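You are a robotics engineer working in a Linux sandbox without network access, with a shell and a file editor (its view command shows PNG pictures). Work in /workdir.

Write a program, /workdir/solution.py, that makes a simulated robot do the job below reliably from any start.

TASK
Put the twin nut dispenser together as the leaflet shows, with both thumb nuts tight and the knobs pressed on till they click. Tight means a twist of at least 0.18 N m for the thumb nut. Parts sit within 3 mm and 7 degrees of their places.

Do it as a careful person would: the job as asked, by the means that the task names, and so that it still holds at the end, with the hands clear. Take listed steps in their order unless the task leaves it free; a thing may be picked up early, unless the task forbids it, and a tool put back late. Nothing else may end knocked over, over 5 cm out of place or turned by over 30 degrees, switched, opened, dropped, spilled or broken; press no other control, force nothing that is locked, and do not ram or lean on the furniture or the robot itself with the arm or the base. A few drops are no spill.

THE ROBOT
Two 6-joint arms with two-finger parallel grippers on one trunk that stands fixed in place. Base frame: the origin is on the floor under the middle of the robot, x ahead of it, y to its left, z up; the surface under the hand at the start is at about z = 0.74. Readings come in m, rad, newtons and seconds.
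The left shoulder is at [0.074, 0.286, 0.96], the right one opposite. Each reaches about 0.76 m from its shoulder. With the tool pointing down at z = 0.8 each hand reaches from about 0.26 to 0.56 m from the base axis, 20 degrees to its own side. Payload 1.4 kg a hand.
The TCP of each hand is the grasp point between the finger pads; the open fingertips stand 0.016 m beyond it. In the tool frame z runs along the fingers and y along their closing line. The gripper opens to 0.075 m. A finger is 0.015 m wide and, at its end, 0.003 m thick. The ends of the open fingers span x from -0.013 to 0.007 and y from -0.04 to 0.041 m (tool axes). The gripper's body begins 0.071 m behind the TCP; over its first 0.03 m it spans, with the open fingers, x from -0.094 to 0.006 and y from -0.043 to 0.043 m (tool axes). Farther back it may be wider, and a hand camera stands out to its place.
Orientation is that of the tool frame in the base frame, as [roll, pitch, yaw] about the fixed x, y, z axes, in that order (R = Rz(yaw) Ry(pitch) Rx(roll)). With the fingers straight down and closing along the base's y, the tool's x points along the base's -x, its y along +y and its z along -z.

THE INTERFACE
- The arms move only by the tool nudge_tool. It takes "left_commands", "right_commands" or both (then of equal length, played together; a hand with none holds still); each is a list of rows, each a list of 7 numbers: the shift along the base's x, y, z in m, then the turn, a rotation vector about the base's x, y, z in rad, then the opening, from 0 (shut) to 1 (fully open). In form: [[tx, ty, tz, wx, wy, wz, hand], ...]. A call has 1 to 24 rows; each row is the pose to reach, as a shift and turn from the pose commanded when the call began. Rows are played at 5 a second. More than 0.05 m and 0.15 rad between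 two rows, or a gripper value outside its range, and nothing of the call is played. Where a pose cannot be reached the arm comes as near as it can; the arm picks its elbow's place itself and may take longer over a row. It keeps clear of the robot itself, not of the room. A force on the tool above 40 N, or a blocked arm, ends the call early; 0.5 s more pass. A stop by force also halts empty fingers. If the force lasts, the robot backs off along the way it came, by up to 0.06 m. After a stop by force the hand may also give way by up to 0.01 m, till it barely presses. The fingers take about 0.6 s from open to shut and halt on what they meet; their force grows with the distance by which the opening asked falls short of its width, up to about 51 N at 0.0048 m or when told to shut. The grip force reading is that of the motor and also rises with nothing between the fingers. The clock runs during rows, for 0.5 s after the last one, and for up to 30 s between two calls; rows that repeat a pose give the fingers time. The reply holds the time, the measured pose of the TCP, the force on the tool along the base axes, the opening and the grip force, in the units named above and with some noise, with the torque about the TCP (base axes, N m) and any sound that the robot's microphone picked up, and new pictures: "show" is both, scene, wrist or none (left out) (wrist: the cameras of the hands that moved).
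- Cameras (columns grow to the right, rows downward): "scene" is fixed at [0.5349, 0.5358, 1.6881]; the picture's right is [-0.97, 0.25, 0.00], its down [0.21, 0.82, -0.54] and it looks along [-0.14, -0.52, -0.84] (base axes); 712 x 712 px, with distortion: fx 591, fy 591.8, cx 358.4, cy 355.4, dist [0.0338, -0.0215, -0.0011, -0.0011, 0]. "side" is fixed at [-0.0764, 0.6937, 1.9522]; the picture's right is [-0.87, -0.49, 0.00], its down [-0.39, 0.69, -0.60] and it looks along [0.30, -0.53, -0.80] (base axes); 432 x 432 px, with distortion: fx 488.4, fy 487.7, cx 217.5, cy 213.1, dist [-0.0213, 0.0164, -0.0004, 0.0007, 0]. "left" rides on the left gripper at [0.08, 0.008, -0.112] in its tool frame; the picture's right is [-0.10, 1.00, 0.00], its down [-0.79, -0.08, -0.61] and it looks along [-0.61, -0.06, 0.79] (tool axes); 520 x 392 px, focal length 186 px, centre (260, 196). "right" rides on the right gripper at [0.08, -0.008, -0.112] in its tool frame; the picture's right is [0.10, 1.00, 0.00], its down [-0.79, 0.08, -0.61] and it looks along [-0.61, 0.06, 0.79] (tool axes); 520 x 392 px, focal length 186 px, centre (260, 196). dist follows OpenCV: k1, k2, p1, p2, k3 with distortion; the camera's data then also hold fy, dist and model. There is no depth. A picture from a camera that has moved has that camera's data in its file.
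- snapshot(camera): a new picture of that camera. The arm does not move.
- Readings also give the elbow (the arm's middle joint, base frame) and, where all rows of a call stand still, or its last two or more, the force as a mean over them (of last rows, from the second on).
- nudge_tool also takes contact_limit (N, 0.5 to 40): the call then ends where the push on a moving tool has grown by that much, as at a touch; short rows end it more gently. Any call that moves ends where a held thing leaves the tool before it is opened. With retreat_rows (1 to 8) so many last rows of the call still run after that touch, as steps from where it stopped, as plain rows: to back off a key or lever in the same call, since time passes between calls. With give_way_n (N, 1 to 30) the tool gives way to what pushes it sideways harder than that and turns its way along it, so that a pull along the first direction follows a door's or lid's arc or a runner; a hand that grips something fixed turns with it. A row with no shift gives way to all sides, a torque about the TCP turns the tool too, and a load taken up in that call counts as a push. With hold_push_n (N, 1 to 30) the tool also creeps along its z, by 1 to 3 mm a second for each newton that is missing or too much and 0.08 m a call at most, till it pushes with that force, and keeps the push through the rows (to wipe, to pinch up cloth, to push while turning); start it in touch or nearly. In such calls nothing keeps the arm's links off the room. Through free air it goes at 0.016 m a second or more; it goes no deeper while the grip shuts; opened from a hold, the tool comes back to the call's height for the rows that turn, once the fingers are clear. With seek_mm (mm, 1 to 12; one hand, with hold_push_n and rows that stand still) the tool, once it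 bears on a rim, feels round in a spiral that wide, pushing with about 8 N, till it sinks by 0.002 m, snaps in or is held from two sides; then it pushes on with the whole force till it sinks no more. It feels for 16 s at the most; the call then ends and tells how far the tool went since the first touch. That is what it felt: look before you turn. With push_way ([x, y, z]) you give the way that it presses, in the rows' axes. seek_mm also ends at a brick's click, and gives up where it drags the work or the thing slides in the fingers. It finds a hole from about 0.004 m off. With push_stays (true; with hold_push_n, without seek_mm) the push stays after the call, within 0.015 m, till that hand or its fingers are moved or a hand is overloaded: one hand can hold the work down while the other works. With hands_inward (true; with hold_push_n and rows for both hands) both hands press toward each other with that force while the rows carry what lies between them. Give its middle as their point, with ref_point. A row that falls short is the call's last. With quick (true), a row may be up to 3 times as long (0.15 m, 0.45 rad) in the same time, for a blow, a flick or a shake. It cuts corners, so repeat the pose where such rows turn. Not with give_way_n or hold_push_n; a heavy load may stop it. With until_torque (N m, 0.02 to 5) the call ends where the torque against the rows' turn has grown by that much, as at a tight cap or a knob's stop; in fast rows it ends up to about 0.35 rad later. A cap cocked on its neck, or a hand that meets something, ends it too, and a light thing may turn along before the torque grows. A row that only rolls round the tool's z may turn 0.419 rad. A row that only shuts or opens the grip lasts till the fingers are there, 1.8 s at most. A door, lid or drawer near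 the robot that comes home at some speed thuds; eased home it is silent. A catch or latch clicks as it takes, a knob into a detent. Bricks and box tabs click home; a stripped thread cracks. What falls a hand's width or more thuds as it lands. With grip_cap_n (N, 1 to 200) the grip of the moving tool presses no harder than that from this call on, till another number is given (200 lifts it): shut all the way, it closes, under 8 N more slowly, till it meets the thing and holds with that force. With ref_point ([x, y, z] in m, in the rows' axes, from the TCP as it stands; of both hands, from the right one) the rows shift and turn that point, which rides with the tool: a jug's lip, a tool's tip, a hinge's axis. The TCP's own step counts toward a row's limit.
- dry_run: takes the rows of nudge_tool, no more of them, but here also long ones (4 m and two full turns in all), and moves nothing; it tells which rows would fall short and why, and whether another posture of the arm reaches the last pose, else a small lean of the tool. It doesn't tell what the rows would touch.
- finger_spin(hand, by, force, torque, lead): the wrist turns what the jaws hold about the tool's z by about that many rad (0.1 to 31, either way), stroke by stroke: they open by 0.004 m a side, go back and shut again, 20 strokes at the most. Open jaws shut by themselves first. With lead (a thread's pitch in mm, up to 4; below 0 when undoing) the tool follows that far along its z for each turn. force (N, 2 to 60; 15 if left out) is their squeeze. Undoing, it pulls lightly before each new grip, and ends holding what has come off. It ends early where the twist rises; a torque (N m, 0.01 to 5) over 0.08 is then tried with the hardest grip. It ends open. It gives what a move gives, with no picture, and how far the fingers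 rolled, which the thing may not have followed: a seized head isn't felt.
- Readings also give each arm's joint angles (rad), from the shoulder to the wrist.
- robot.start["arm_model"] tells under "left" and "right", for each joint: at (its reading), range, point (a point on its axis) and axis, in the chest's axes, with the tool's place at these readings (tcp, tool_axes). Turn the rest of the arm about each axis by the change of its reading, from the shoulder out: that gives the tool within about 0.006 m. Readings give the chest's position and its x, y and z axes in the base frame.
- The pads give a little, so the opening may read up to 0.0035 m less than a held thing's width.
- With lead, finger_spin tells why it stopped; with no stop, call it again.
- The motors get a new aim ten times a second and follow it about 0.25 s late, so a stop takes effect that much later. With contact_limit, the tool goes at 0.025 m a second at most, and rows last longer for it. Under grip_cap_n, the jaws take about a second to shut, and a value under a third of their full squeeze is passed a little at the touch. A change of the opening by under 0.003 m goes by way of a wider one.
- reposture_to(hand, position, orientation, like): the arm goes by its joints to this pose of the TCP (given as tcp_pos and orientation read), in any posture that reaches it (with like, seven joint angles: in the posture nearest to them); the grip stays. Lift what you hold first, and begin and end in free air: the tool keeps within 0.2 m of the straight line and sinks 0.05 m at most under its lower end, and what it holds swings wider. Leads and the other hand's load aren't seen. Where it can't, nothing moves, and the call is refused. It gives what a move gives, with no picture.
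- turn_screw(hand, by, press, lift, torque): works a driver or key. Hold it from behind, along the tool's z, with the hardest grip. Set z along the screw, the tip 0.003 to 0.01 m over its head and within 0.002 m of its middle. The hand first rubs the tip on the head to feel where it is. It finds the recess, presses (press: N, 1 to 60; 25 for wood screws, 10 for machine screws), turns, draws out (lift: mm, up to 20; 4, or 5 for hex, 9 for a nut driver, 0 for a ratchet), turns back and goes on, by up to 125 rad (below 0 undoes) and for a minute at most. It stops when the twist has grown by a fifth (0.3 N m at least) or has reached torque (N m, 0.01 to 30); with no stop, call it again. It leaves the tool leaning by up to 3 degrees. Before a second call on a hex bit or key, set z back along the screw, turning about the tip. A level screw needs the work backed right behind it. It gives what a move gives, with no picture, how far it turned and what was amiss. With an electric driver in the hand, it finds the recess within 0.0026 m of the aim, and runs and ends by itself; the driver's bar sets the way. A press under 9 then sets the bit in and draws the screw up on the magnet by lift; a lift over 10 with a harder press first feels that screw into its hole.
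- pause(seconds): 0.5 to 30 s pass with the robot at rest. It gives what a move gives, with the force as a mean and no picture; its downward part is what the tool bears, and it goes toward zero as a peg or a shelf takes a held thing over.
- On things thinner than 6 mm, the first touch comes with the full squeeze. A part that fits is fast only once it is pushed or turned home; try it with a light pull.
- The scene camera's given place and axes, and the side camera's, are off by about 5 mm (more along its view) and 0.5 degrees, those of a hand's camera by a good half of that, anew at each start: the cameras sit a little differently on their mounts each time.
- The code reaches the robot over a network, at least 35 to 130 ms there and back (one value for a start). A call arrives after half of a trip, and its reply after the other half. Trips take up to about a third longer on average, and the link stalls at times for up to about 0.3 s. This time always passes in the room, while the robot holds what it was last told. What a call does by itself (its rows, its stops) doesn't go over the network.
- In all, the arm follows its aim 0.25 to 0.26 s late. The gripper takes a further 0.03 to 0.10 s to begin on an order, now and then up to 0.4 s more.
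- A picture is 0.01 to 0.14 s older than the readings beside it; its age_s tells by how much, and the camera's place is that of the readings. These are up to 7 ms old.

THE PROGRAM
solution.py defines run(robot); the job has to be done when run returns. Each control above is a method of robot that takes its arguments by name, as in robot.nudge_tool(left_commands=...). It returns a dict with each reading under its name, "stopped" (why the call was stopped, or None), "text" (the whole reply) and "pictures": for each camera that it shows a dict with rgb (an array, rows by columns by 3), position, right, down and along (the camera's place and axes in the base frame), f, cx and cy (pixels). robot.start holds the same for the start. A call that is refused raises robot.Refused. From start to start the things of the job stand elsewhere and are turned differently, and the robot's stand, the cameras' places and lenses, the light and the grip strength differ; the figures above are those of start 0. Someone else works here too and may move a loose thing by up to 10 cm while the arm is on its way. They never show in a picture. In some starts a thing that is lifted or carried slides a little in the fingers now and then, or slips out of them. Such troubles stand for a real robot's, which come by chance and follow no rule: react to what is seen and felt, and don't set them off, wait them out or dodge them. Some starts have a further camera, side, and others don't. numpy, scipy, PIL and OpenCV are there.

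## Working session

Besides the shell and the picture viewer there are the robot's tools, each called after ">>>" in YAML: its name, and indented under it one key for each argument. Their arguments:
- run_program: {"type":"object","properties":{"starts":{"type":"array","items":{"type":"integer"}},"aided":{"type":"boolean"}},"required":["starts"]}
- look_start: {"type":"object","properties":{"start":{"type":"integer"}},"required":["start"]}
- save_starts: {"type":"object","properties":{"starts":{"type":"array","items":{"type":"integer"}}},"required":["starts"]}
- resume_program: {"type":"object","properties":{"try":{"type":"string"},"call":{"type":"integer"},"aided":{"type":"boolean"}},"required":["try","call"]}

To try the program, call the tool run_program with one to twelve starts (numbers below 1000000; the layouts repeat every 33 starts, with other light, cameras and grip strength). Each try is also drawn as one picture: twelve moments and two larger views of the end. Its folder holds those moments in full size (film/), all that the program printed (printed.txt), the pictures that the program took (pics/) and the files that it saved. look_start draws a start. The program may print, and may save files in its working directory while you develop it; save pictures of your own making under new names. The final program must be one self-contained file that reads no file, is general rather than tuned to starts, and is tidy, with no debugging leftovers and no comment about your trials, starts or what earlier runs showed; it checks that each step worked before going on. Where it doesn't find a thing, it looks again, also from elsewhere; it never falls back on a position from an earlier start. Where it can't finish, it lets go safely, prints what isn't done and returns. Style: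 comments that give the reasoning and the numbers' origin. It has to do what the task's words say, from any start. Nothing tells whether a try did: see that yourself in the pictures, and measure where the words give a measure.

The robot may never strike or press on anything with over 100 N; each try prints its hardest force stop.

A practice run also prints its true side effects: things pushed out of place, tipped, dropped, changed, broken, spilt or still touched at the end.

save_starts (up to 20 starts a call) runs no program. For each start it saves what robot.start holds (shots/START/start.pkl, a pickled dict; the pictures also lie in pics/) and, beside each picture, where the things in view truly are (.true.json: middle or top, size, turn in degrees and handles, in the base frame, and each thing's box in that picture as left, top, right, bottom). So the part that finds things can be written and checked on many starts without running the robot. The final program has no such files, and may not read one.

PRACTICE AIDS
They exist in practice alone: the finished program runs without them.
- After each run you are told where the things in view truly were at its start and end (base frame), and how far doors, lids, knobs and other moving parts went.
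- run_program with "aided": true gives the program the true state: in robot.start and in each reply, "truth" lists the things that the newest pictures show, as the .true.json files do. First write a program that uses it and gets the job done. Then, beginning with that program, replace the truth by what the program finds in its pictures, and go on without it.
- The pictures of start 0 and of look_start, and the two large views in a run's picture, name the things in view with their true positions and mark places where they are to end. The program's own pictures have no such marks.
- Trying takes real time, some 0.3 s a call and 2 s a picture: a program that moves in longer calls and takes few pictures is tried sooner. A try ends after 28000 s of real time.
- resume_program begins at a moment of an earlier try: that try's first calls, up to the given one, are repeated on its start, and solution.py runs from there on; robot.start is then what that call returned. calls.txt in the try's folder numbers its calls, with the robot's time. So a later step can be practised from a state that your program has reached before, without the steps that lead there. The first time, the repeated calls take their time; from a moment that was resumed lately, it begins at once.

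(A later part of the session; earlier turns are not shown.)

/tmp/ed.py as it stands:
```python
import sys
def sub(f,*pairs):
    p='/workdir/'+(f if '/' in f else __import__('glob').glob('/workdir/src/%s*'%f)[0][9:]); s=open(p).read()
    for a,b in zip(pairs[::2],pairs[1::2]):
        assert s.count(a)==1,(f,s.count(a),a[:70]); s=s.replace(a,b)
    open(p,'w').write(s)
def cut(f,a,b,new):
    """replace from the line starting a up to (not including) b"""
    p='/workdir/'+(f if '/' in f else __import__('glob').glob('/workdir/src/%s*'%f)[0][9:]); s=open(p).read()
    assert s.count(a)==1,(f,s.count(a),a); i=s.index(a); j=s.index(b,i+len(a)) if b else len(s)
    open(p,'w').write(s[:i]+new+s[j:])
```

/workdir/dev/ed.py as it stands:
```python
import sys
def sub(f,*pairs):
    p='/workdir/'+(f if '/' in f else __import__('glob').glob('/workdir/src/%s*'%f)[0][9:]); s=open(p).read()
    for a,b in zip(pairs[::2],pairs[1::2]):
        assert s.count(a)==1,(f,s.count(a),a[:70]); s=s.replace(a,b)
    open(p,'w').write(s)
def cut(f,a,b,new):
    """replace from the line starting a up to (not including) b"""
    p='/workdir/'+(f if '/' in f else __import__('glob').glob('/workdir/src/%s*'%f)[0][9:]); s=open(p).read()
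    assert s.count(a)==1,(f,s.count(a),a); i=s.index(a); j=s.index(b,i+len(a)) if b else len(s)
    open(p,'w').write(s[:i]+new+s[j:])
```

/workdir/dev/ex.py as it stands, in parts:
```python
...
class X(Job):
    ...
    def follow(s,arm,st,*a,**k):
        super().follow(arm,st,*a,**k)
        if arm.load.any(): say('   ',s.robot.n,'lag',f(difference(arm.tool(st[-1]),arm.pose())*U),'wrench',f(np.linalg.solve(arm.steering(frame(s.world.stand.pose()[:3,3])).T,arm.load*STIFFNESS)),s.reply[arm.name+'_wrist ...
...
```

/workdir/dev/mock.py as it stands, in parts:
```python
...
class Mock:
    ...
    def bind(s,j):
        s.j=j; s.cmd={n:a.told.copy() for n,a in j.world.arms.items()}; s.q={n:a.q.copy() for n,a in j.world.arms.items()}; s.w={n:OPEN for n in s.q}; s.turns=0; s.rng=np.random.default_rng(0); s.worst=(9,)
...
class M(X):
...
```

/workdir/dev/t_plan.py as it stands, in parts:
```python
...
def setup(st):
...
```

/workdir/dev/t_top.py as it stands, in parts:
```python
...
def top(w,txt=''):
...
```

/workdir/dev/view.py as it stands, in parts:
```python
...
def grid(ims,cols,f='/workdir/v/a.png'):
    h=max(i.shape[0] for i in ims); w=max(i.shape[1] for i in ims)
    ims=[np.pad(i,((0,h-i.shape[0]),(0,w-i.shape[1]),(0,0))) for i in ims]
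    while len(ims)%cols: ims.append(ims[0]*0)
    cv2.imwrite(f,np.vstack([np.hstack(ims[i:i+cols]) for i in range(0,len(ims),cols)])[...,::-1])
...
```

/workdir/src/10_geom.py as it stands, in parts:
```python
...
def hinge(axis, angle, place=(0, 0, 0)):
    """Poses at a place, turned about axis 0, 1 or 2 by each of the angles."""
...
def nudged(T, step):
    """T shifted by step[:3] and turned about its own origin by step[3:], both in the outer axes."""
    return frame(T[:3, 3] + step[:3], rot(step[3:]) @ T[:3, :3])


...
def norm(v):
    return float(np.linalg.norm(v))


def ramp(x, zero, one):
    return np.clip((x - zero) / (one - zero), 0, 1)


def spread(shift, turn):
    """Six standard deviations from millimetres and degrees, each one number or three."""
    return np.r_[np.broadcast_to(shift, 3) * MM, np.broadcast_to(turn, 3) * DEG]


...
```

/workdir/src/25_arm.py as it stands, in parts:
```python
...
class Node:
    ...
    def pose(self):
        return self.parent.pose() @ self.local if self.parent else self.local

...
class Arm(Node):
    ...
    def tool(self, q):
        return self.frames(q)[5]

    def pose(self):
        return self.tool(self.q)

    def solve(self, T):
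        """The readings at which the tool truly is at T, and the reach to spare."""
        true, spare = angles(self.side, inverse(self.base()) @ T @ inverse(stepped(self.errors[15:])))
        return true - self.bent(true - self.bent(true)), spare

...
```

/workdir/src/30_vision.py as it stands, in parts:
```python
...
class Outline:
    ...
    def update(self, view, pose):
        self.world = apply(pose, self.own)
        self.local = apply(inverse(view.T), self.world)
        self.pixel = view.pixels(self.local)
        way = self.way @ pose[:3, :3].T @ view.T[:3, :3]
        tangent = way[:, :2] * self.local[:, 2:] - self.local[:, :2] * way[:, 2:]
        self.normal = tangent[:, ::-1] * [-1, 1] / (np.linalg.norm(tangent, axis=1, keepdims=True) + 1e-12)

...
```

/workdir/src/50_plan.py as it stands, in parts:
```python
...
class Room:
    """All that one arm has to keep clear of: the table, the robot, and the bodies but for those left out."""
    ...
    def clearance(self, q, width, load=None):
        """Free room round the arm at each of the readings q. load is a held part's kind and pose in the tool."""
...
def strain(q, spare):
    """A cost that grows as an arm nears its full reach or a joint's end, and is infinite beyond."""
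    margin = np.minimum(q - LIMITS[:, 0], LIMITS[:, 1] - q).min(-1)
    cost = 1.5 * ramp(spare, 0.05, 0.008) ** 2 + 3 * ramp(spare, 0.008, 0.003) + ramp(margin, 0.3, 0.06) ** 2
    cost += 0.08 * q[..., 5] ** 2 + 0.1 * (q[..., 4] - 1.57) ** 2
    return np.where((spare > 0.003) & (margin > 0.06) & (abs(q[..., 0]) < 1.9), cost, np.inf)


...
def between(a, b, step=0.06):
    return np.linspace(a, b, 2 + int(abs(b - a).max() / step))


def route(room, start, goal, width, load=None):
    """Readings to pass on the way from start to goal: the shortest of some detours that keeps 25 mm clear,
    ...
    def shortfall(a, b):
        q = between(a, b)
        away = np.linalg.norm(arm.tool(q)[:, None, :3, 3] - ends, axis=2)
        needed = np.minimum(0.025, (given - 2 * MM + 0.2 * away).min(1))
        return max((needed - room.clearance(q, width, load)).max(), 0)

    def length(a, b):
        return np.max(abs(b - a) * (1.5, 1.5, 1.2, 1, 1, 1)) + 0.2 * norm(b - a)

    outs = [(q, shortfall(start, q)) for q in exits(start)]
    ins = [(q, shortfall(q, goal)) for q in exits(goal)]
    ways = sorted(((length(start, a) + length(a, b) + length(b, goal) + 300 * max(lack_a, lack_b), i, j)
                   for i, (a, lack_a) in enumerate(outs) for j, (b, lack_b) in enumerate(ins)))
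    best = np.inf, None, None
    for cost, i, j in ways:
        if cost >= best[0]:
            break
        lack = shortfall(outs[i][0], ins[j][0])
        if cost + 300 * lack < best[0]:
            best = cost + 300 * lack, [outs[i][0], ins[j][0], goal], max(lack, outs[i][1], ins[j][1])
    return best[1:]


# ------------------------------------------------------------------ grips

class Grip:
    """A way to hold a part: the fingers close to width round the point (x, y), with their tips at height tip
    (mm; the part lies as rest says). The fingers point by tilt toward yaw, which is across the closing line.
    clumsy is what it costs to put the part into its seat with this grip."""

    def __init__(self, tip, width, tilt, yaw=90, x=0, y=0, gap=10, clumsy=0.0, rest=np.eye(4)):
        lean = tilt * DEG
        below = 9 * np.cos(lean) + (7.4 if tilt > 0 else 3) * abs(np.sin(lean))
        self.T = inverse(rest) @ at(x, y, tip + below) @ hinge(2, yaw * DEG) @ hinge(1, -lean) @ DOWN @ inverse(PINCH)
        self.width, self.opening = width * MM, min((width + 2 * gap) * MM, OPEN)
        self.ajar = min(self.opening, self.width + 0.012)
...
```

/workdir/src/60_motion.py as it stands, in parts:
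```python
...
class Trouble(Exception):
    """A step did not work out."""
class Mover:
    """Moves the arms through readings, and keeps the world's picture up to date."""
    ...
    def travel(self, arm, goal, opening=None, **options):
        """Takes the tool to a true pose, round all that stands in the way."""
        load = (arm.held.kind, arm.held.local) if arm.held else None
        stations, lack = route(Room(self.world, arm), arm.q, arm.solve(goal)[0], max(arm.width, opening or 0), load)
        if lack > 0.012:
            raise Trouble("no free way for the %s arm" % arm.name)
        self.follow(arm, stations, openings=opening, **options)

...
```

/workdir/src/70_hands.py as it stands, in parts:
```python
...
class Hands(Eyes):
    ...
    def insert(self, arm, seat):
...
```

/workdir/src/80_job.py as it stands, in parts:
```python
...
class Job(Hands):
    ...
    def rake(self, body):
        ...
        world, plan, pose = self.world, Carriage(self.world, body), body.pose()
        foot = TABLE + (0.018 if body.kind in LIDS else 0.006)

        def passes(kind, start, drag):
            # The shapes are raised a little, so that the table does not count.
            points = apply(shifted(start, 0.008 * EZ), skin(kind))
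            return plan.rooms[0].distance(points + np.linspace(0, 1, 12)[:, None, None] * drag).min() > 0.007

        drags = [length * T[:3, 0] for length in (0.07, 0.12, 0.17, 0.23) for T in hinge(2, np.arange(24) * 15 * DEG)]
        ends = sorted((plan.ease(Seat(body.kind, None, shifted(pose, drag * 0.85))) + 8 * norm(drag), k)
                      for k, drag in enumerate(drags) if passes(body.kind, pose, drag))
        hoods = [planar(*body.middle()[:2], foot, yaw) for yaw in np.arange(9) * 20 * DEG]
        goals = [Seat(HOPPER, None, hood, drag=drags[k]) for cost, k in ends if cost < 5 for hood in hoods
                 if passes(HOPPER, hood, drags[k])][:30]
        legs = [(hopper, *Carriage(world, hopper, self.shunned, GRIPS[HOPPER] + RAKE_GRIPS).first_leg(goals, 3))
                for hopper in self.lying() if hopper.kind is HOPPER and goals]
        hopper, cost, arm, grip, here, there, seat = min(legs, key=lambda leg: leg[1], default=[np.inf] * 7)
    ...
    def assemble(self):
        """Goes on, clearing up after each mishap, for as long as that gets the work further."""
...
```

```bash
cd /workdir && cat dev/harness.py dev/t_top.py; cat src/30_vision.py
```

```text
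import sys; sys.path.insert(0,'/workdir/dev')
import core, copyreg, traceback
from core import *
def _kind(n): return getattr(core,n)
KN={id(v):k for k,v in vars(core).items() if isinstance(v,Kind)}
copyreg.pickle(Kind,lambda k:(_kind,(KN[id(k)],)) if id(k) in KN else (copyreg._reconstructor,(Kind,object,None),k.__dict__))
def say(*a):
    with open('log.txt','a') as f: print(*a,file=f)
def pack(r):
    r=dict(r)
    if r.get('pictures'): r['pictures']={c:{**p,'rgb':cv2.imencode('.png',np.ascontiguousarray(p['rgb']))[1]} for c,p in r['pictures'].items()}
    return r
def unpack(r):
    r=dict(r)
    if r.get('pictures'): r['pictures']={c:{**p,'rgb':cv2.imdecode(p['rgb'],1)} for c,p in r['pictures'].items()}
    return r
class Logged:
    def __init__(s,robot): s.r=robot; s.start=robot.start; s.Refused=robot.Refused; s.n=0; s.f=open('calls.pkl','wb'); s.truth={}; s.t=0; s.note('start',{},robot.start)
    def note(s,name,k,r):
        pickle.dump((s.n,name,k,pack(r)),s.f); s.f.flush()
        if 'time_s' in r: s.last=r; s.t=r['time_s']; s.nl=s.n
        if r.get('truth'): s.truth=r['truth']
        if r.get('stopped'): say('  STOP',s.n,r['stopped'])
        if r.get('heard'): say('  HEARD',s.n,r['heard'])
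    def __getattr__(s,name):
        def f(**k):
            t0=time.time(); r=getattr(s.r,name)(**k); r['wall']=time.time()-t0; s.n+=1; s.note(name,k,r); return r
        return f
def folder(run):
    a,_,b=str(run).partition('_'); return glob.glob(f'/workdir/runs/{int(a):03d}_'+(f'start{b}' if b else '*'))[0]
def calls(run):
    f=open(folder(run)+'/calls.pkl','rb'); out={}
    try:
        while 1: n,name,k,r=pickle.load(f); out[n if name!='start' else -1]=(name,k,r)
    except EOFError: return out
def key(r): return '%.1f_%.4f_%.4f'%(r['time_s'],r['left_tcp_pos'][0],r['right_tcp_pos'][0])
def checkpoint(job,name=''):
    d={k:v for k,v in vars(job).items() if k not in('robot','view','reply','pictures')}
    pickle.dump((job.robot.nl,d),open('ck_%s_%03d.pkl'%(key(job.robot.last),job.robot.nl),'wb')); say('==',name,'call',job.robot.nl,'t',job.robot.t,'cpu %.0f'%time.process_time())
def restore(job,robot):
    val=lambda k:np.array(list(map(float,k.split('_')[:3])))*[.01,1,1]
    f=min(sorted(glob.glob('/workdir/runs/*/ck_*.pkl'))[::-1],key=lambda f:norm(val(f.split('ck_')[1])-val(key(robot.start)))); print('restore',f,key(robot.start))
    robot.n,d=pickle.load(open(f,'rb')); vars(job).update(d); job.reply=robot.start; job.pictures={}; job.robot=robot; job.world.read(robot.start)
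def things(robot):
    t=robot.truth
    return t['things'] if isinstance(t,dict) else t
def ckpt(run,n):
    return pickle.load(open(glob.glob(folder(run)+f'/ck_*_{n:03d}.pkl')[0],'rb'))[1]
ALLG={k:G+RESCUES.get(k,[])+RAKE_GRIPS*(k is HOPPER) for k,G in GRIPS.items()}
def _grip(n,i): return ALLG[getattr(core,n)][i]
GN={id(g):(KN[id(k)],i) for k,G in ALLG.items() for i,g in enumerate(G)}
copyreg.pickle(Grip,lambda g:(_grip,GN[id(g)]) if id(g) in GN else (copyreg._reconstructor,(Grip,object,None),g.__dict__))
from t_plan import *
def top(w,txt=''):
    k=520; im=np.full((int(.95*k),int(1.7*k),3),255,np.uint8)
    P=lambda p:np.c_[(0.85-p[...,1])*k,(0.95-p[...,0])*k].astype(np.int32)
    x0,x1=w.table[:2]; cv2.rectangle(im,tuple(P(np.array([[x0,1]]))[0].tolist()),tuple(P(np.array([[x1,-1]]))[0].tolist()),(240,230,200),-1)
    for a in w.arms.values():
        for r in .2,.4,.6,.7: cv2.circle(im,tuple(P(a.foot[None])[0].tolist()),int(r*k),(200,200,200),1)
    col={BLACK:(0,0,0),ORANGE:(255,120,0),METAL:(130,130,150),WHITE:(190,190,190),BLUE:(0,0,255),RED:(255,0,0),GREEN:(0,160,0),CLEAR:(120,220,255),VAGUE:(150,110,60),WOOD:(150,110,60),YELLOW:(255,255,0)}
    for b in w.bodies:
        for pts,_,st in b.kind.solids:
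            h=cv2.convexHull(P(apply(b.pose(),pts*MM))); cv2.polylines(im,[h],True,col[st],1 if b.kind in(LEAFLET,STAND) else 2)
    cv2.putText(im,str(txt),(5,25),0,.8,(0,0,0),2)
    return im
if __name__=='__main__':
    grid([top(setup(int(s)).world,s) for s in sys.argv[1:]],2)


# ------------------------------------------------------------------ pictures

class View:
    """One picture, freed of lens distortion, with the camera's pose T (x right, y down, z along)."""

    def __init__(self, picture):
        rgb = np.ascontiguousarray(picture["rgb"])
        self.f, self.c = float(picture["f"]), np.array([picture["cx"], picture["cy"]], float) - 0.5
        if "dist" in picture:
            K = np.array([[self.f, 0, self.c[0]], [0, self.f, self.c[1]], [0, 0, 1]])
            given = K.copy()
            given[1, 1] = picture["fy"]
            maps = cv2.initUndistortRectifyMap(given, np.array(picture["dist"], float), None, K,
                                               rgb.shape[1::-1], cv2.CV_32FC1)
            rgb = cv2.remap(rgb, *maps, cv2.INTER_CUBIC, borderMode=cv2.BORDER_REPLICATE)
        self.rgb = rgb
        self.size = np.array(rgb.shape[1::-1])
        u, _, vt = np.linalg.svd(np.array([picture["right"], picture["down"], picture["along"]]).T)
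        self.T = frame(picture["position"], u @ vt)
        # The power lifts the weak edges of the black parts.
        self.tone = cv2.GaussianBlur(255 * (rgb.astype(np.float32) / 255) ** 0.8, (0, 0), 0.6)
        self.camera, self.blockers, self.looks, self.distances, self.near = None, [], {}, None, {}

    def pixels(self, local):
        return local[..., :2] / np.maximum(local[..., 2:], 1e-4) * self.f + self.c

    def project(self, points):
        return self.pixels(apply(inverse(self.T), points))

    def rays(self, pixels):
        return np.c_[(pixels - self.c) / self.f, np.ones(len(pixels))]

    def at_height(self, pixels, z):
        way = self.rays(np.atleast_2d(pixels)) @ self.T[:3, :3].T
        return self.T[:3, 3] + way * ((z - self.T[2, 3]) / np.minimum(way[:, 2], -1e-3))[:, None]

    def inside(self, pixels, margin=2):
        return np.all((pixels > margin) & (pixels < self.size - 1 - margin), axis=-1)

    def wood_colour(self):
        """The table's colour in this picture, or None if too little of it shows."""
        grid = np.mgrid[0:self.size[0]:4, 0:self.size[1]:4].reshape(2, -1).T
        x, y, _ = self.at_height(grid, TABLE).T
        colours = self.rgb[grid[:, 1], grid[:, 0]].astype(float)
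        r, g, b = colours.T
        wood = (x > 0.25) & (x < 0.7) & (abs(y) < 0.8) & (r > 1.16 * b) & (r > 0.97 * g) & (r < 1.25 * g) & (b > 55)
        return np.median(colours[wood], 0) if wood.sum() > 500 else None

    def table(self):
        """The table's extent (x0, x1, y0, y1), as far as this picture shows it."""
        x, y = np.mgrid[0.1:1.1:0.005, -1.1:1.1:0.005]
        pixels = self.project(np.stack([x, y, np.full_like(x, TABLE)], -1))
        wood = cv2.morphologyEx(np.uint8((read(self.looks[WOOD], pixels) > 0.5) & self.inside(pixels)),
                                cv2.MORPH_OPEN, np.ones((7, 7))) > 0
        x, y = x[wood.sum(1) > 12, 0], y[0, wood.sum(0) > 12]
        return np.array([x[0], x[-1], y[0], y[-1]])

    def classify(self, wood):
        """How much each pixel looks like each material. Measuring against the table's colour takes out
        the light and the camera's cast; grey things then lie at a = -0.12, b = 0.22."""
        colour = cv2.GaussianBlur(self.rgb.astype(np.float32), (0, 0), 0.7) + 8
        r, g, b = np.log(colour / (wood + 8).astype(np.float32)).transpose(2, 0, 1)
        a, b, light = r - g, b - g, (r + g + b) / 3
        looks = {RED: ramp(a, 0.15, 0.4) * ramp(b + 0.3 * a, -0.1, 0.1),
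                 ORANGE: ramp(a, 0.12, 0.3) * ramp(b + 0.3 * a, 0, -0.2),
                 GREEN: ramp(a, -0.2, -0.45) * ramp(b, 0.2, 0.05), BLUE: ramp(a, -0.2, -0.35) * ramp(b, 0.32, 0.48),
                 YELLOW: ramp(abs(a + 0.03), 0.25, 0.12) * ramp(b, -0.2, -0.45)}
        plain = 1 - np.minimum(sum(looks.values()), 1)
        grey = ramp(b - a, 0.08, 0.22)
        looks[BLACK] = plain * ramp(light + 0.5 * (1 - grey), -0.2, -0.65)
        looks[WHITE] = looks[METAL] = looks[CLEAR] = plain * grey * ramp(light, -1.1, -0.7)
        looks[WOOD] = plain * (1 - grey) * ramp(light, -1.4, -1.0)
        self.looks = looks

    def nearness(self, sigma):
        """For eight directions, how near each pixel is to an edge that runs that way,
        less what the clutter around it would give by chance."""
        if self.distances is None:
            smooth = cv2.GaussianBlur(self.tone, (0, 0), 0.6)
            grey = smooth.mean(2, keepdims=True)
            channels = np.concatenate([grey, 1.4 * (smooth - grey)], axis=2)
            gx, gy = (cv2.Sobel(channels, cv2.CV_32F, *order) for order in ((1, 0), (0, 1)))
            xx, yy, xy = (np.einsum("ijk,ijk->ij", u, v) for u, v in ((gx, gx), (gy, gy), (gx, gy)))
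            angle, size = 0.5 * np.arctan2(2 * xy, xx - yy), np.sqrt(xx + yy)
            edges = cv2.Canny((size * np.cos(angle)).astype(np.int16), (size * np.sin(angle)).astype(np.int16),
                              30, 50, L2gradient=True) > 0
            self.distances = []
            for k in range(8):
                free = np.ones(edges.shape, np.uint8)
                free[edges] = abs(wrap(angle[edges] - k * np.pi / 8, np.pi)) > 0.3
                self.distances.append(np.minimum(cv2.distanceTransform(free, cv2.DIST_L2, 3) * 8, 255).astype(np.uint8))
        if sigma not in self.near:
            table = np.exp(-0.5 * (np.arange(256) / 8 / sigma) ** 2).astype(np.float32)
            maps = [cv2.LUT(d, table) for d in self.distances]
            self.near[sigma] = np.array([m - 0.7 * cv2.blur(m, (31, 31)) for m in maps])
        return self.near[sigma]


def read(image, pixels):
    """Bilinear lookup at pixels of shape (rows, columns, 2)."""
    return cv2.remap(image, pixels.astype(np.float32), None, cv2.INTER_LINEAR, borderMode=cv2.BORDER_REPLICATE)


def cast(view, shapes, pixels, through=CLEAR):
    """Depth, normal and material of the nearest surface behind each pixel, and which shape it is."""
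    rays = view.rays(pixels).astype(np.float32)
    near = np.zeros(len(rays), np.float32)
    normals, stuff, owner = np.zeros((len(rays), 3)), np.full(len(rays), NOTHING), np.full(len(rays), -1)
    to_camera = inverse(view.T)
    for index, (mesh, T) in enumerate(shapes):
        T = to_camera @ T
        points = apply(T, mesh.points)
        chosen = np.arange(len(rays))
        if points[:, 2].min() > 0.005:
            spots = view.pixels(points)
            chosen = np.flatnonzero(np.all((pixels >= spots.min(0)) & (pixels <= spots.max(0)), axis=1))
        if not len(chosen) or points[:, 2].max() < 0.005:
            continue
        a, b, c = points[mesh.faces].transpose(1, 0, 2)
        spans = np.cross(b, c), np.cross(c, a), np.cross(a, b)
        volume = np.einsum("ij,ij->i", a, spans[0])
        front = np.flatnonzero((volume < -1e-15) & (mesh.stuff != through))
        if not len(front):
            continue
        # A ray's weights on a triangle's corners are all positive where it hits; they sum to 1 / depth.
        w = [rays[chosen] @ (span[front] / volume[front, None]).T.astype(np.float32) for span in spans]
        nearness = (w[0] + w[1] + w[2]) * (np.minimum(np.minimum(w[0], w[1]), w[2]) > -1e-4)
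        face = nearness.argmax(1)
        nearness = nearness[np.arange(len(face)), face]
        nearer = nearness > near[chosen]
        chosen, face = chosen[nearer], front[face[nearer]]
        near[chosen], owner[chosen] = nearness[nearer], index
        normals[chosen], stuff[chosen] = mesh.normals[face] @ T[:3, :3].T, mesh.stuff[face]
    return 1 / np.maximum(near, 0.01), normals, stuff, owner


class Outline:
    """Points along the edges of one shape that a view should show, past the other shapes."""

    def __init__(self, view, mesh, pose, others=(), spacing=2.5):
        T = inverse(view.T) @ pose
        points = apply(T, mesh.points)
        a, b = points[mesh.edges[:, 0]], points[mesh.edges[:, 1]]
        facing = np.einsum("ikj,ij->ik", mesh.normals[mesh.edges[:, 2:]] @ T[:3, :3].T, a) < 0
        clear = mesh.stuff[mesh.edges[:, 2]] == CLEAR
        shown = (facing[:, 0] != facing[:, 1]) | (mesh.sharp & (facing[:, 0] | clear))
        shown = np.flatnonzero(shown & (np.minimum(a[:, 2], b[:, 2]) > 0.004))
        length = np.minimum(np.linalg.norm(view.pixels(a[shown]) - view.pixels(b[shown]), axis=1), 600)
        count = np.maximum(np.round(length / spacing), length > 0.8).astype(int)
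        edge = np.repeat(shown, count)
        t = (np.arange(len(edge)) - np.repeat(np.cumsum(count) - count, count) + 0.5) / np.repeat(count, count)
        t = t * a[edge, 2] / (t * a[edge, 2] + (1 - t) * b[edge, 2])
        start, end = mesh.points[mesh.edges[edge, 0]], mesh.points[mesh.edges[edge, 1]]
        self.own = start + t[:, None] * (end - start)
        self.way = (end - start) / np.linalg.norm(end - start, axis=1, keepdims=True)
        self.length, self.clear = np.repeat(length / np.maximum(count, 1), count), clear[edge]
        self.update(view, pose)
        self.keep(view.inside(self.pixel))
        # Look just beside each point: the edge shows if nothing is in front and its two sides differ.
        beside = np.vstack([self.pixel - 0.4 * self.normal, self.pixel + 0.4 * self.normal])
        depth, normal, stuff, owner = cast(view, [(mesh, pose), *others, *view.blockers], beside)
        depth, normal, owner = depth.reshape(2, -1), normal.reshape(2, -1, 3), owner.reshape(2, -1)
        self.sides = stuff.reshape(2, -1).T
        z = self.local[:, 2]
        slack = 0.3 * MM + 2.0 * z / view.f
        # The shape's own surface, where it is seen at a grazing angle, may be much nearer than its edge.
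        free = (depth.max(0) > z - slack) & np.all(((depth > z - 2.5 * slack) | (owner == 0)) & (self.sides.T != VAGUE), axis=0)
        hit = view.rays(beside).reshape(2, -1, 3) * depth[..., None]
        differ = (((normal[0] * normal[1]).sum(1) < 0.93) | (abs(((hit[0] - hit[1]) * normal[0]).sum(1)) > MM)
                  | (self.sides[:, 0] != self.sides[:, 1]) | self.clear)
        # On the shape's rim: +1 where the normal points out of it, -1 where it points in.
        self.outward = (owner[0] == 0).astype(float) - (owner[1] == 0)
        self.plain = (self.sides[:, 0] != self.sides[:, 1]) | self.clear
        self.crease = abs(depth[0] - depth[1]) < 2 * slack
        self.keep(free & differ)
        if len(self.length) > 8:
            self.keep(~self.shadowed())

    def shadowed(self):
        """The creases that run so close beside an edge in depth that they would be drawn onto it."""
        others = KDTree(self.pixel).query(self.pixel, 8)[1]
        way = self.pixel[others] - self.pixel[:, None]
        across = abs((way * self.normal[:, None]).sum(2))
        beside = (across > 0.5) & (across < 3.2) & ((way ** 2).sum(2) - across ** 2 < 2.5)
        parallel = abs((self.normal[others] * self.normal[:, None]).sum(2)) > 0.9
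        return self.crease & (beside & parallel & ~self.crease[others]).any(1)

    def keep(self, chosen):
        for name, value in vars(self).items():
            setattr(self, name, value[chosen])

    def update(self, view, pose):
        self.world = apply(pose, self.own)
        self.local = apply(inverse(view.T), self.world)
        self.pixel = view.pixels(self.local)
        way = self.way @ pose[:3, :3].T @ view.T[:3, :3]
        tangent = way[:, :2] * self.local[:, 2:] - self.local[:, :2] * way[:, 2:]
        self.normal = tangent[:, ::-1] * [-1, 1] / (np.linalg.norm(tangent, axis=1, keepdims=True) + 1e-12)

    def gradient(self, view, pivot):
        """How far each point moves along its normal, in pixels, for a rigid step about the pivot."""
        x, z = self.local[:, :2], self.local[:, 2:]
        G = np.c_[self.normal, -(self.normal * x).sum(1, keepdims=True) / z] * view.f / z @ view.T[:3, :3].T
        return np.c_[G, np.cross(self.world - pivot, G)]

    def match(self, view, sigma):
        """How far along its normal each point's edge is in the picture, and the belief in that."""
        reach = np.ceil(2.5 * sigma)
        s = np.arange(-reach - 2, reach + 2.01, 0.5)
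        line = self.pixel[:, None] + s[:, None] * self.normal[:, None]
        along = (self.normal[:, ::-1] * [-1, 1])[:, None]
        colour = sum(read(view.tone, line + k * along) for k in (-1, 0, 1)) / 3
        step = colour[:, 4:-2] - colour[:, 2:-4]
        grey = step.mean(2, keepdims=True)
        strength = np.sqrt(grey[..., 0] ** 2 + 2 * ((step - grey) ** 2).sum(2))
        left, mid, right = strength[:, :-2], strength[:, 1:-1], strength[:, 2:]
        place = s[4:-4] + 0.25 * np.clip((right - left) / np.maximum(2 * mid - left - right, 1e-6), -1, 1)
        quality = (mid > left) * (mid >= right) * mid ** 2 / (mid ** 2 + 7.0 ** 2) * (1 + np.minimum(mid, 60) / 60) / 2
        # The colours beside a step should be those of the model, and black is darker than what lies beside it.
        for stuff in set(self.sides.ravel()) - {NOTHING}:
            look = read(view.looks[stuff], line)
            for side, beside in enumerate((look[:, 1:-7], look[:, 7:-1])):
                quality *= np.where(self.sides[:, side, None] == stuff, 0.3 + 0.7 * ramp(beside, 0, 0.6), 1)
        lighter = np.diff((self.sides != BLACK).astype(int), axis=1)
        quality *= np.where(lighter * grey[:, 1:-1, 0] < -0.3 * mid, 0.1, 1)
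        weight = quality * np.exp(-0.5 * (place / sigma) ** 2)
        total = weight.sum(1)
        return (weight * place).sum(1) / (total + 1e-9), total / (total + 0.08)

    def support(self, view):
        """The share of the outline that the picture shows."""
        shift, belief = self.match(view, 1.0)
        return np.average(ramp(belief, 0.2, 0.7) * (abs(shift) < 1.2), weights=self.length * self.plain)

    def rate(self, view, steps, pivot, sigma):
        """How well the points sit on the picture's edges after each rigid step about the pivot."""
        pick = slice(None, None, 1 + len(self.length) // 120)
        to_camera = view.T[:3, :3].T
        turns = (to_camera @ Rotation.from_rotvec(steps[:, 3:]).as_matrix()).astype(np.float32)
        local = (self.world[pick] - pivot).astype(np.float32) @ turns.transpose(0, 2, 1)
        local += ((pivot + steps[:, :3] - view.T[:3, 3]) @ to_camera.T)[:, None]
        pixel = np.clip(np.rint(view.pixels(local)), 0, view.size - 1).astype(int)
        direction = np.rint(np.arctan2(self.normal[pick, 1], self.normal[pick, 0]) / (np.pi / 8)).astype(int) % 8
        weight = (self.length * np.where(self.clear, 0.5, np.where(self.plain, 1, 0.4)))[pick] * pick.step
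        return view.nearness(sigma)[direction, pixel[..., 1], pixel[..., 0]] @ weight


def anneal(score, covariance, sigmas, count=360):
    """Particle search, coarse to fine, for the step that scores best among those that the covariance allows."""
    values, vectors = np.linalg.eigh(covariance)
    root = vectors * np.sqrt(np.maximum(values, 0))
    random = np.random.default_rng(0)
    z = random.standard_normal((3 * count, len(root)))
    z[0] = 0
    stride = 0.5
    for sigma in np.repeat(sigmas, 2):
        value = score(z @ root.T, sigma) - 1.5 * (z ** 2).sum(1)
        best = z[np.argsort(-value)[:count // 12]]
        z = np.repeat(best, 12, axis=0)
        z = np.vstack([best, z + stride * random.standard_normal(z.shape) * random.random((len(z), 1))])
        stride *= 0.75
    return best[0] @ root.T


class Fit:
    """Brings the belief into line with one picture. Afterwards, support[body] is the share of
    the body's outline that the picture shows, for those bodies of which a length (pixels) should be in view."""

    GOOD = 0.5

    def __init__(self, belief, view, bodies, others):
        self.belief, self.view, self.camera = belief, view, view.camera
        self.bodies, self.everything = bodies, [*bodies, *others]
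        self.change, self.P = np.zeros(Belief.SIZE), belief.P
        self.trace()
        self.search()
        self.refine((2, 1.4))
        self.trace()
        self.support = {body: outline.support(view) for body, outline in self.outlines.items()}
        self.length = {body: outline.length[outline.plain].sum() for body, outline in self.outlines.items()}
        for body in [b for b in self.outlines if self.support[b] < self.GOOD]:
            del self.outlines[body]
        self.refine((1.2, 1))
        belief.P = self.P

    def trace(self):
        self.view.T = self.camera.pose()
        shapes = {body: body.shape() for body in self.everything}
        self.outlines = {}
        for body in self.bodies:
            outline = Outline(self.view, *shapes[body], [shape for b, shape in shapes.items() if b is not body])
            if outline.length[outline.plain].sum() > 25:
                self.outlines[body] = outline

    def relative(self, body, pivot):
        """The body's motion against the camera, about the pivot."""
        return adjoint(frame(-pivot)) @ (body.motion() - self.camera.motion())

    def blur(self, body, P):
        """The doubt about where the body's outline is in the picture, in pixels."""
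        G = self.outlines[body].gradient(self.view, np.zeros(3)) @ self.relative(body, np.zeros(3))
        return np.sqrt(((G @ P) * G).sum(1).mean())

    def search(self):
        """Where the doubt is too wide for the edges to be followed, searches: first for the camera
        (with all that it does not carry), then for each body that is still in doubt."""
        view, found = self.view, {}
        apart = [b for b in self.outlines if b.root() is not self.camera.root()]
        if apart and min(self.blur(b, self.P) for b in apart) > 1.5:
            pivot = view.T[:3, 3]
            spreads = [J @ self.P @ J.T for J in (self.relative(b, pivot) for b in apart)]
            step = anneal(lambda s, sigma: sum(self.outlines[b].rate(view, s, pivot, sigma) for b in apart),
                          min(spreads, key=np.trace), (6, 4, 2.5))
            for body in apart:
                shift = self.outlines[body].gradient(view, pivot) @ step
                found[body] = self.evidence(body, shift, np.ones(len(shift)), 3.0)
            self.solve(found.values())
            self.trace()
        for body in sorted(self.outlines, key=lambda b: -self.outlines[b].length.sum()):
            blur = self.blur(body, self.P)
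            if blur > 1.5:
                outline, pivot = self.outlines[body], body.middle()
                J = self.relative(body, pivot)
                step = anneal(lambda s, sigma: outline.rate(view, s, pivot, sigma), J @ self.P @ J.T,
                              (6, 4, 2.5, 1.5) if blur > 4 else (2.5, 1.5), 180)
                shift = outline.gradient(view, pivot) @ step
                found[body] = self.evidence(body, shift, np.ones(len(shift)), 1.5)
                self.solve(found.values())

    def evidence(self, body, shift, weight, slack):
        """What shifts of the body's outline say about the errors, as an information matrix and vector.

        Neighbouring points err together, so a floor is set under the doubt: slack pixels for the
        whole outline, and as much for its swelling, which blur and sharpening bring about."""
        outline, pivot = self.outlines[body], body.middle()
        G = np.c_[outline.gradient(self.view, pivot), outline.outward]
        weight = weight * outline.length / 2
        H, g = G.T @ (G * weight[:, None]), G.T @ (weight * shift)
        H[6, 6] += 1 / (1.5 * slack) ** 2
        H, g = H[:6, :6] - np.outer(H[:6, 6], H[6, :6]) / H[6, 6], g[:6] - H[:6, 6] * g[6] / H[6, 6]
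        pixel = slack * norm(pivot - self.view.T[:3, 3]) / self.view.f + 0.1 * MM
        # A held part looks the same in every picture, so what its size says of its distance must not add up.
        sight = np.r_[pivot - self.view.T[:3, 3], 0, 0, 0] * (0.05 if body.root() is self.camera.root() else 0.01)
        floor = np.diag(np.repeat([pixel, pixel / body.kind.radius], 3) ** 2) + np.outer(sight, sight)
        damp = np.linalg.inv(np.eye(6) + H @ floor)
        J = self.relative(body, pivot)
        information = J.T @ damp @ H @ J
        return information, J.T @ damp @ g + information @ self.change

    def solve(self, evidence):
        self.P = self.belief.narrowed(sum((H for H, _ in evidence), np.zeros_like(self.P)))
        change = self.P @ sum((g for _, g in evidence), np.zeros(Belief.SIZE))
        self.belief.correct(change - self.change)
        self.change = change
        self.view.T = self.camera.pose()
        for body, outline in self.outlines.items():
            outline.update(self.view, body.pose())

    def refine(self, sigmas):
        for sigma in sigmas:
            self.solve([self.evidence(body, *outline.match(self.view, sigma), 0.2)
                        for body, outline in self.outlines.items()])
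```

```bash
cd /workdir/dev && cat > t_route.py <<'EOF'
from mock import *
import mock
st=int(sys.argv[1])
os.makedirs(f'/tmp/m{st}',exist_ok=True); os.chdir(f'/tmp/m{st}'); open('log.txt','w')
j0=setup(st); r=Mock(st); j=M(r); vars(j).update({k:v for k,v in vars(j0).items() if k!='robot'}); r.bind(j); j.troubles=[]
old=Mover.travel
def travel(s,arm,goal,opening=None,**o):
    try: return old(s,arm,goal,opening,**o)
    except Trouble as t:
        if 'free way' in str(t):
            pickle.dump((s.world,arm.name,goal,opening),open(f'/tmp/route{st}.pkl','wb')); raise SystemExit
        raise
Mover.travel=travel
j.assemble()
EOF
(python3 t_route.py 20 & python3 t_route.py 7; wait); cat > /tmp/a.py <<'EOF'
import sys; sys.path.insert(0,'/workdir/dev')
from mock import *
from t_top import top
ims=[]
for st in 20,7:
    w,n,goal,op=pickle.load(open(f'/tmp/route{st}.pkl','rb')); arm=w.arms[n]; room=Room(w,arm)
    load=(arm.held.kind,arm.held.local) if arm.held else None
    q,sp=arm.solve(goal); W=max(arm.width,op or 0)
    print(st,arm.q,q,sp,arm.pose()[:3,3],goal[:3,3],room.clearance(np.array([arm.q,q]),W,load))
    S,lack=route(room,arm.q,q,W,load); print(lack,np.array(S))
    for a,b in zip([arm.q,*S],S): print(room.clearance(between(a,b),W,load))
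    ims.append(top(w,st))
grid(ims,1)
EOF
python3 /tmp/a.py
```

```text
20 [1.269 1.231 0.848 0.592 2.532 1.011] [0.397 0.699 1.632 0.114 1.821 0.289] 0.11998116299552325 [0.343 0.221 0.792] [ 0.559 -0.122  0.827] [0.008 0.024]
0.013988897637444115 [[1.269 0.781 0.848 0.592 2.532 1.011]
 [0.469 0.266 1.473 0.721 1.867 0.346]
 [0.397 0.699 1.632 0.114 1.821 0.289]]
[0.008 0.007 0.009 0.011 0.025 0.048 0.058 0.063 0.071]
[0.071 0.061 0.049 0.038 0.029 0.037 0.038 0.038 0.046 0.054 0.073 0.096 0.186 0.192 0.196]
[0.196 0.199 0.203 0.208 0.199 0.181 0.163 0.145 0.077 0.059 0.041 0.024]
7 [-0.669  0.574  2.096 -0.427  0.949 -0.447] [-0.474  0.107  2.929 -0.879  1.167 -0.256] 0.3995419633109286 [ 0.484 -0.531  0.823] [ 0.355 -0.389  0.822] [0.012 0.016]
0.018886186062681932 [[-0.986  0.34   2.435 -0.33   0.72  -0.746]
 [-0.474  0.107  2.929 -0.879  1.167 -0.256]
 [-0.474  0.107  2.929 -0.879  1.167 -0.256]]
[0.012 0.018 0.025 0.032 0.039 0.043 0.045]
[0.045 0.034 0.022 0.016 0.014 0.014 0.006 0.004 0.003 0.009 0.016]
[0.016 0.016]
```

View /workdir/v/a.png

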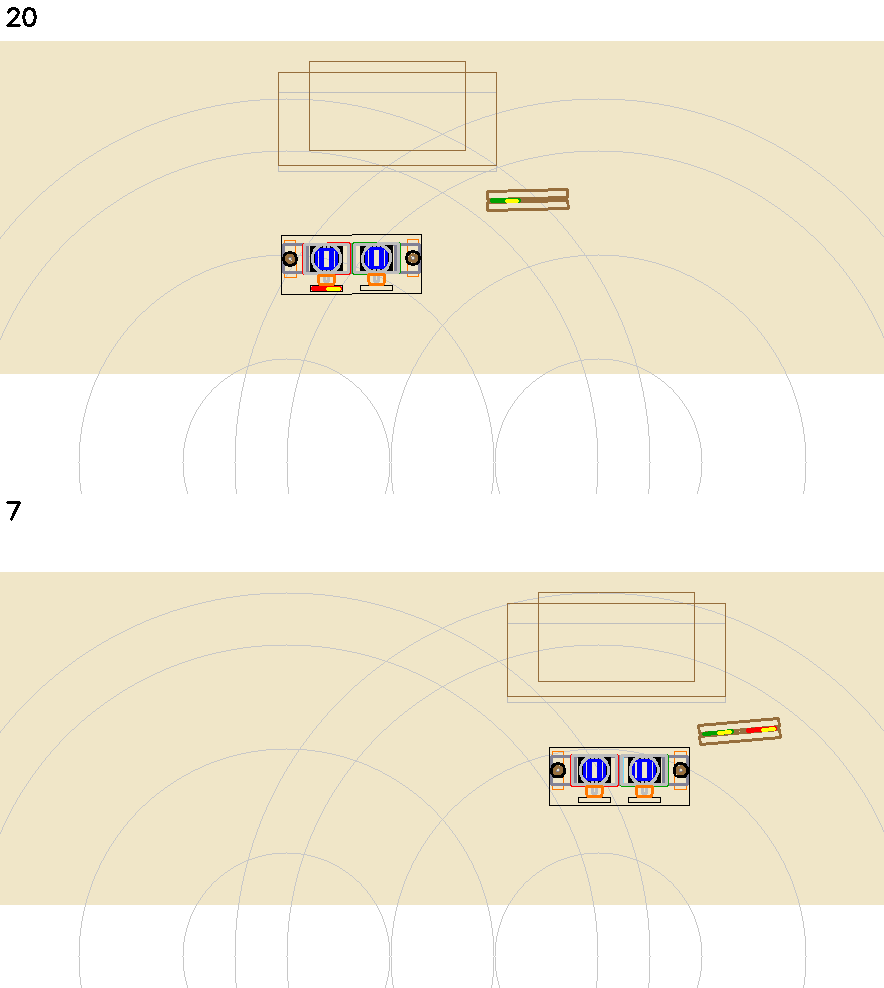

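```bash
cd /workdir/dev && cat > /tmp/e.py <<'EOF'
import sys; sys.path.insert(0,'/workdir/dev')
from ed import *
cut('50','    best = np.inf, None, None\n    for cost, i, j in ways:','\n\n# ------------------------------------------------------------------ grips','''    best = np.inf, None, None
    for cost, i, j in ways:
        if cost >= best[0]:
            break
        lacks = [outs[i][1], shortfall(outs[i][0], ins[j][0]), ins[j][1]]
        if cost + 300 * lacks[1] < best[0]:
            best = cost + 300 * lacks[1], [start, outs[i][0], ins[j][0], goal], lacks
    # In a tight spot, the two stations are then moved about at random for as long as that helps.
    _, path, lacks = best
    random = np.random.default_rng(0)
    for trial in range(240):
        if max(lacks) < 3 * MM:
            break
        k = 1 + trial % 2
        T = nudged(arm.tool(path[k]), random.random() * random.standard_normal(6) * spread(50, 12))
        q, spare = arm.solve(T)
        if np.isfinite(strain(q, spare)):
            both = [shortfall(path[k - 1], q), shortfall(q, path[k + 1])]
            if norm(both) < norm(lacks[k - 1:k + 1]):
                path[k], lacks[k - 1:k + 1] = q, both
    return path[1:], max(lacks)
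''')
sub('60','''        if lack > 0.012:
            raise Trouble("no free way for the %s arm" % arm.name)
        self.follow(arm, stations, openings=opening, **options)''','''        if lack > 0.018:
            raise Trouble("no free way for the %s arm" % arm.name)
        # A slower arm cuts its corners less.
        self.follow(arm, stations, 1 - 0.6 * ramp(lack, 0.003, 0.012), openings=opening, **options)''')
EOF
python3 /tmp/e.py; time python3 /tmp/a.py
```

```text
20 [1.269 1.231 0.848 0.592 2.532 1.011] [0.397 0.699 1.632 0.114 1.821 0.289] 0.11998116299552325 [0.343 0.221 0.792] [ 0.559 -0.122  0.827] [0.008 0.024]
0.001951816889763475 [[1.12  0.601 1.143 0.351 2.135 0.701]
 [0.459 0.372 1.041 1.171 1.897 0.926]
 [0.397 0.699 1.632 0.114 1.821 0.289]]
[0.008 0.009 0.014 0.019 0.025 0.028 0.035 0.031 0.027 0.023 0.032 0.049]
[0.049 0.045 0.035 0.033 0.038 0.053 0.065 0.07  0.084 0.094 0.109 0.185 0.19  0.194 0.199]
[0.199 0.2   0.203 0.205 0.208 0.211 0.214 0.217 0.208 0.194 0.18  0.166 0.119 0.088 0.075 0.061 0.048 0.035 0.024]
7 [-0.669  0.574  2.096 -0.427  0.949 -0.447] [-0.474  0.107  2.929 -0.879  1.167 -0.256] 0.3995419633109286 [ 0.484 -0.531  0.823] [ 0.355 -0.389  0.822] [0.012 0.016]
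0.0029320492642260915 [[-1.092  0.204  2.803 -0.749  0.404 -1.43 ]
 [-0.536  0.143  2.936 -0.937  1.032 -0.258]
 [-0.474  0.107  2.929 -0.879  1.167 -0.256]]
[0.012 0.014 0.017 0.02  0.021 0.023 0.025 0.027 0.028 0.028 0.03  0.033 0.036 0.04  0.045 0.051 0.049 0.044]
[0.044 0.043 0.041 0.04  0.039 0.038 0.037 0.034 0.031 0.029 0.025 0.023 0.021 0.019 0.018 0.018 0.016 0.016 0.016 0.016 0.016]
[0.016 0.016 0.016 0.016]
real	0m2.534s
user	0m2.403s
sys	0m0.102s
```

```bash
cd /workdir/dev && cat > /tmp/e.py <<'EOF'
import sys; sys.path.insert(0,'/workdir/dev')
from ed import *
sub('80','''for length in (0.07, 0.12, 0.17, 0.23) for T in hinge(2, np.arange(24) * 15 * DEG)]''','''for length in (0.07, 0.12, 0.17, 0.23) for T in hinge(2, np.arange(48) * 7.5 * DEG)]''')
EOF
python3 /tmp/e.py; (timeout 500 python3 mock.py 12 & timeout 500 python3 mock.py 30; wait); python3 t_top.py 12 30; grep -v "^    [0-9w]" /tmp/m30/log.txt | tail -30
```

```text
30 FAILED no grip can turn the stand 5 t 469 calls 251 cpu 8 ['251 no grip can turn the stand'] hop.r66 D,[-0.119,-0.016,0.000]> RAKET cup.r30 cup.l36 pla.l42 nut.l36 nut.r48
12 DONE 17 t 764 calls 411 cpu 18 [] hop.r66 D,[-0.088,-0.212,0.000]> RAKET cup.l30 cup.r42 pla.l42 nut.l24 nut.r42 hou.r48 hou.l54 whe.l42 whe.r48 kno.l24 kno.r48 hop.r48 hop.l48 lid.l48 lid.r54 tic.r48 tic.r42
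  put down [0.397 -0.390 0.740]
  raked True
  pick cup right tilt 30 w 54.0 at [0.344 -0.203 0.761] trust 1.00
    sink True
    leave
  pick cup left tilt 36 w 54.0 at [0.659 0.249 0.761] trust 1.00
    sink True
    leave
  pick bridge plate left tilt 42 w 62.4 at [0.427 -0.034 0.745] trust 1.00
    sink True
    leave
  pick thumb nut left tilt 36 w 24.6 at [0.354 0.375 0.748] trust 1.00
    sink True
    leave
  sweep left 42 105.0
  pick thumb nut right tilt 48 w 24.6 at [0.692 -0.426 0.748] trust 1.00
    sink False
    sink True
    leave
  sweep right 24 119.99999999999999
  TROUBLE 251 no grip can turn the stand
  TROUBLE 251 no grip can turn the stand
  TROUBLE 251 no grip can turn the stand
  TROUBLE 251 no grip can turn the stand
  TROUBLE 251 no grip can turn the stand
  TROUBLE 251 no grip can turn the stand
  TROUBLE 251 no grip can turn the stand
  TROUBLE 251 no grip can turn the stand
  TROUBLE 251 no grip can turn the stand
  TROUBLE 251 no grip can turn the stand
```

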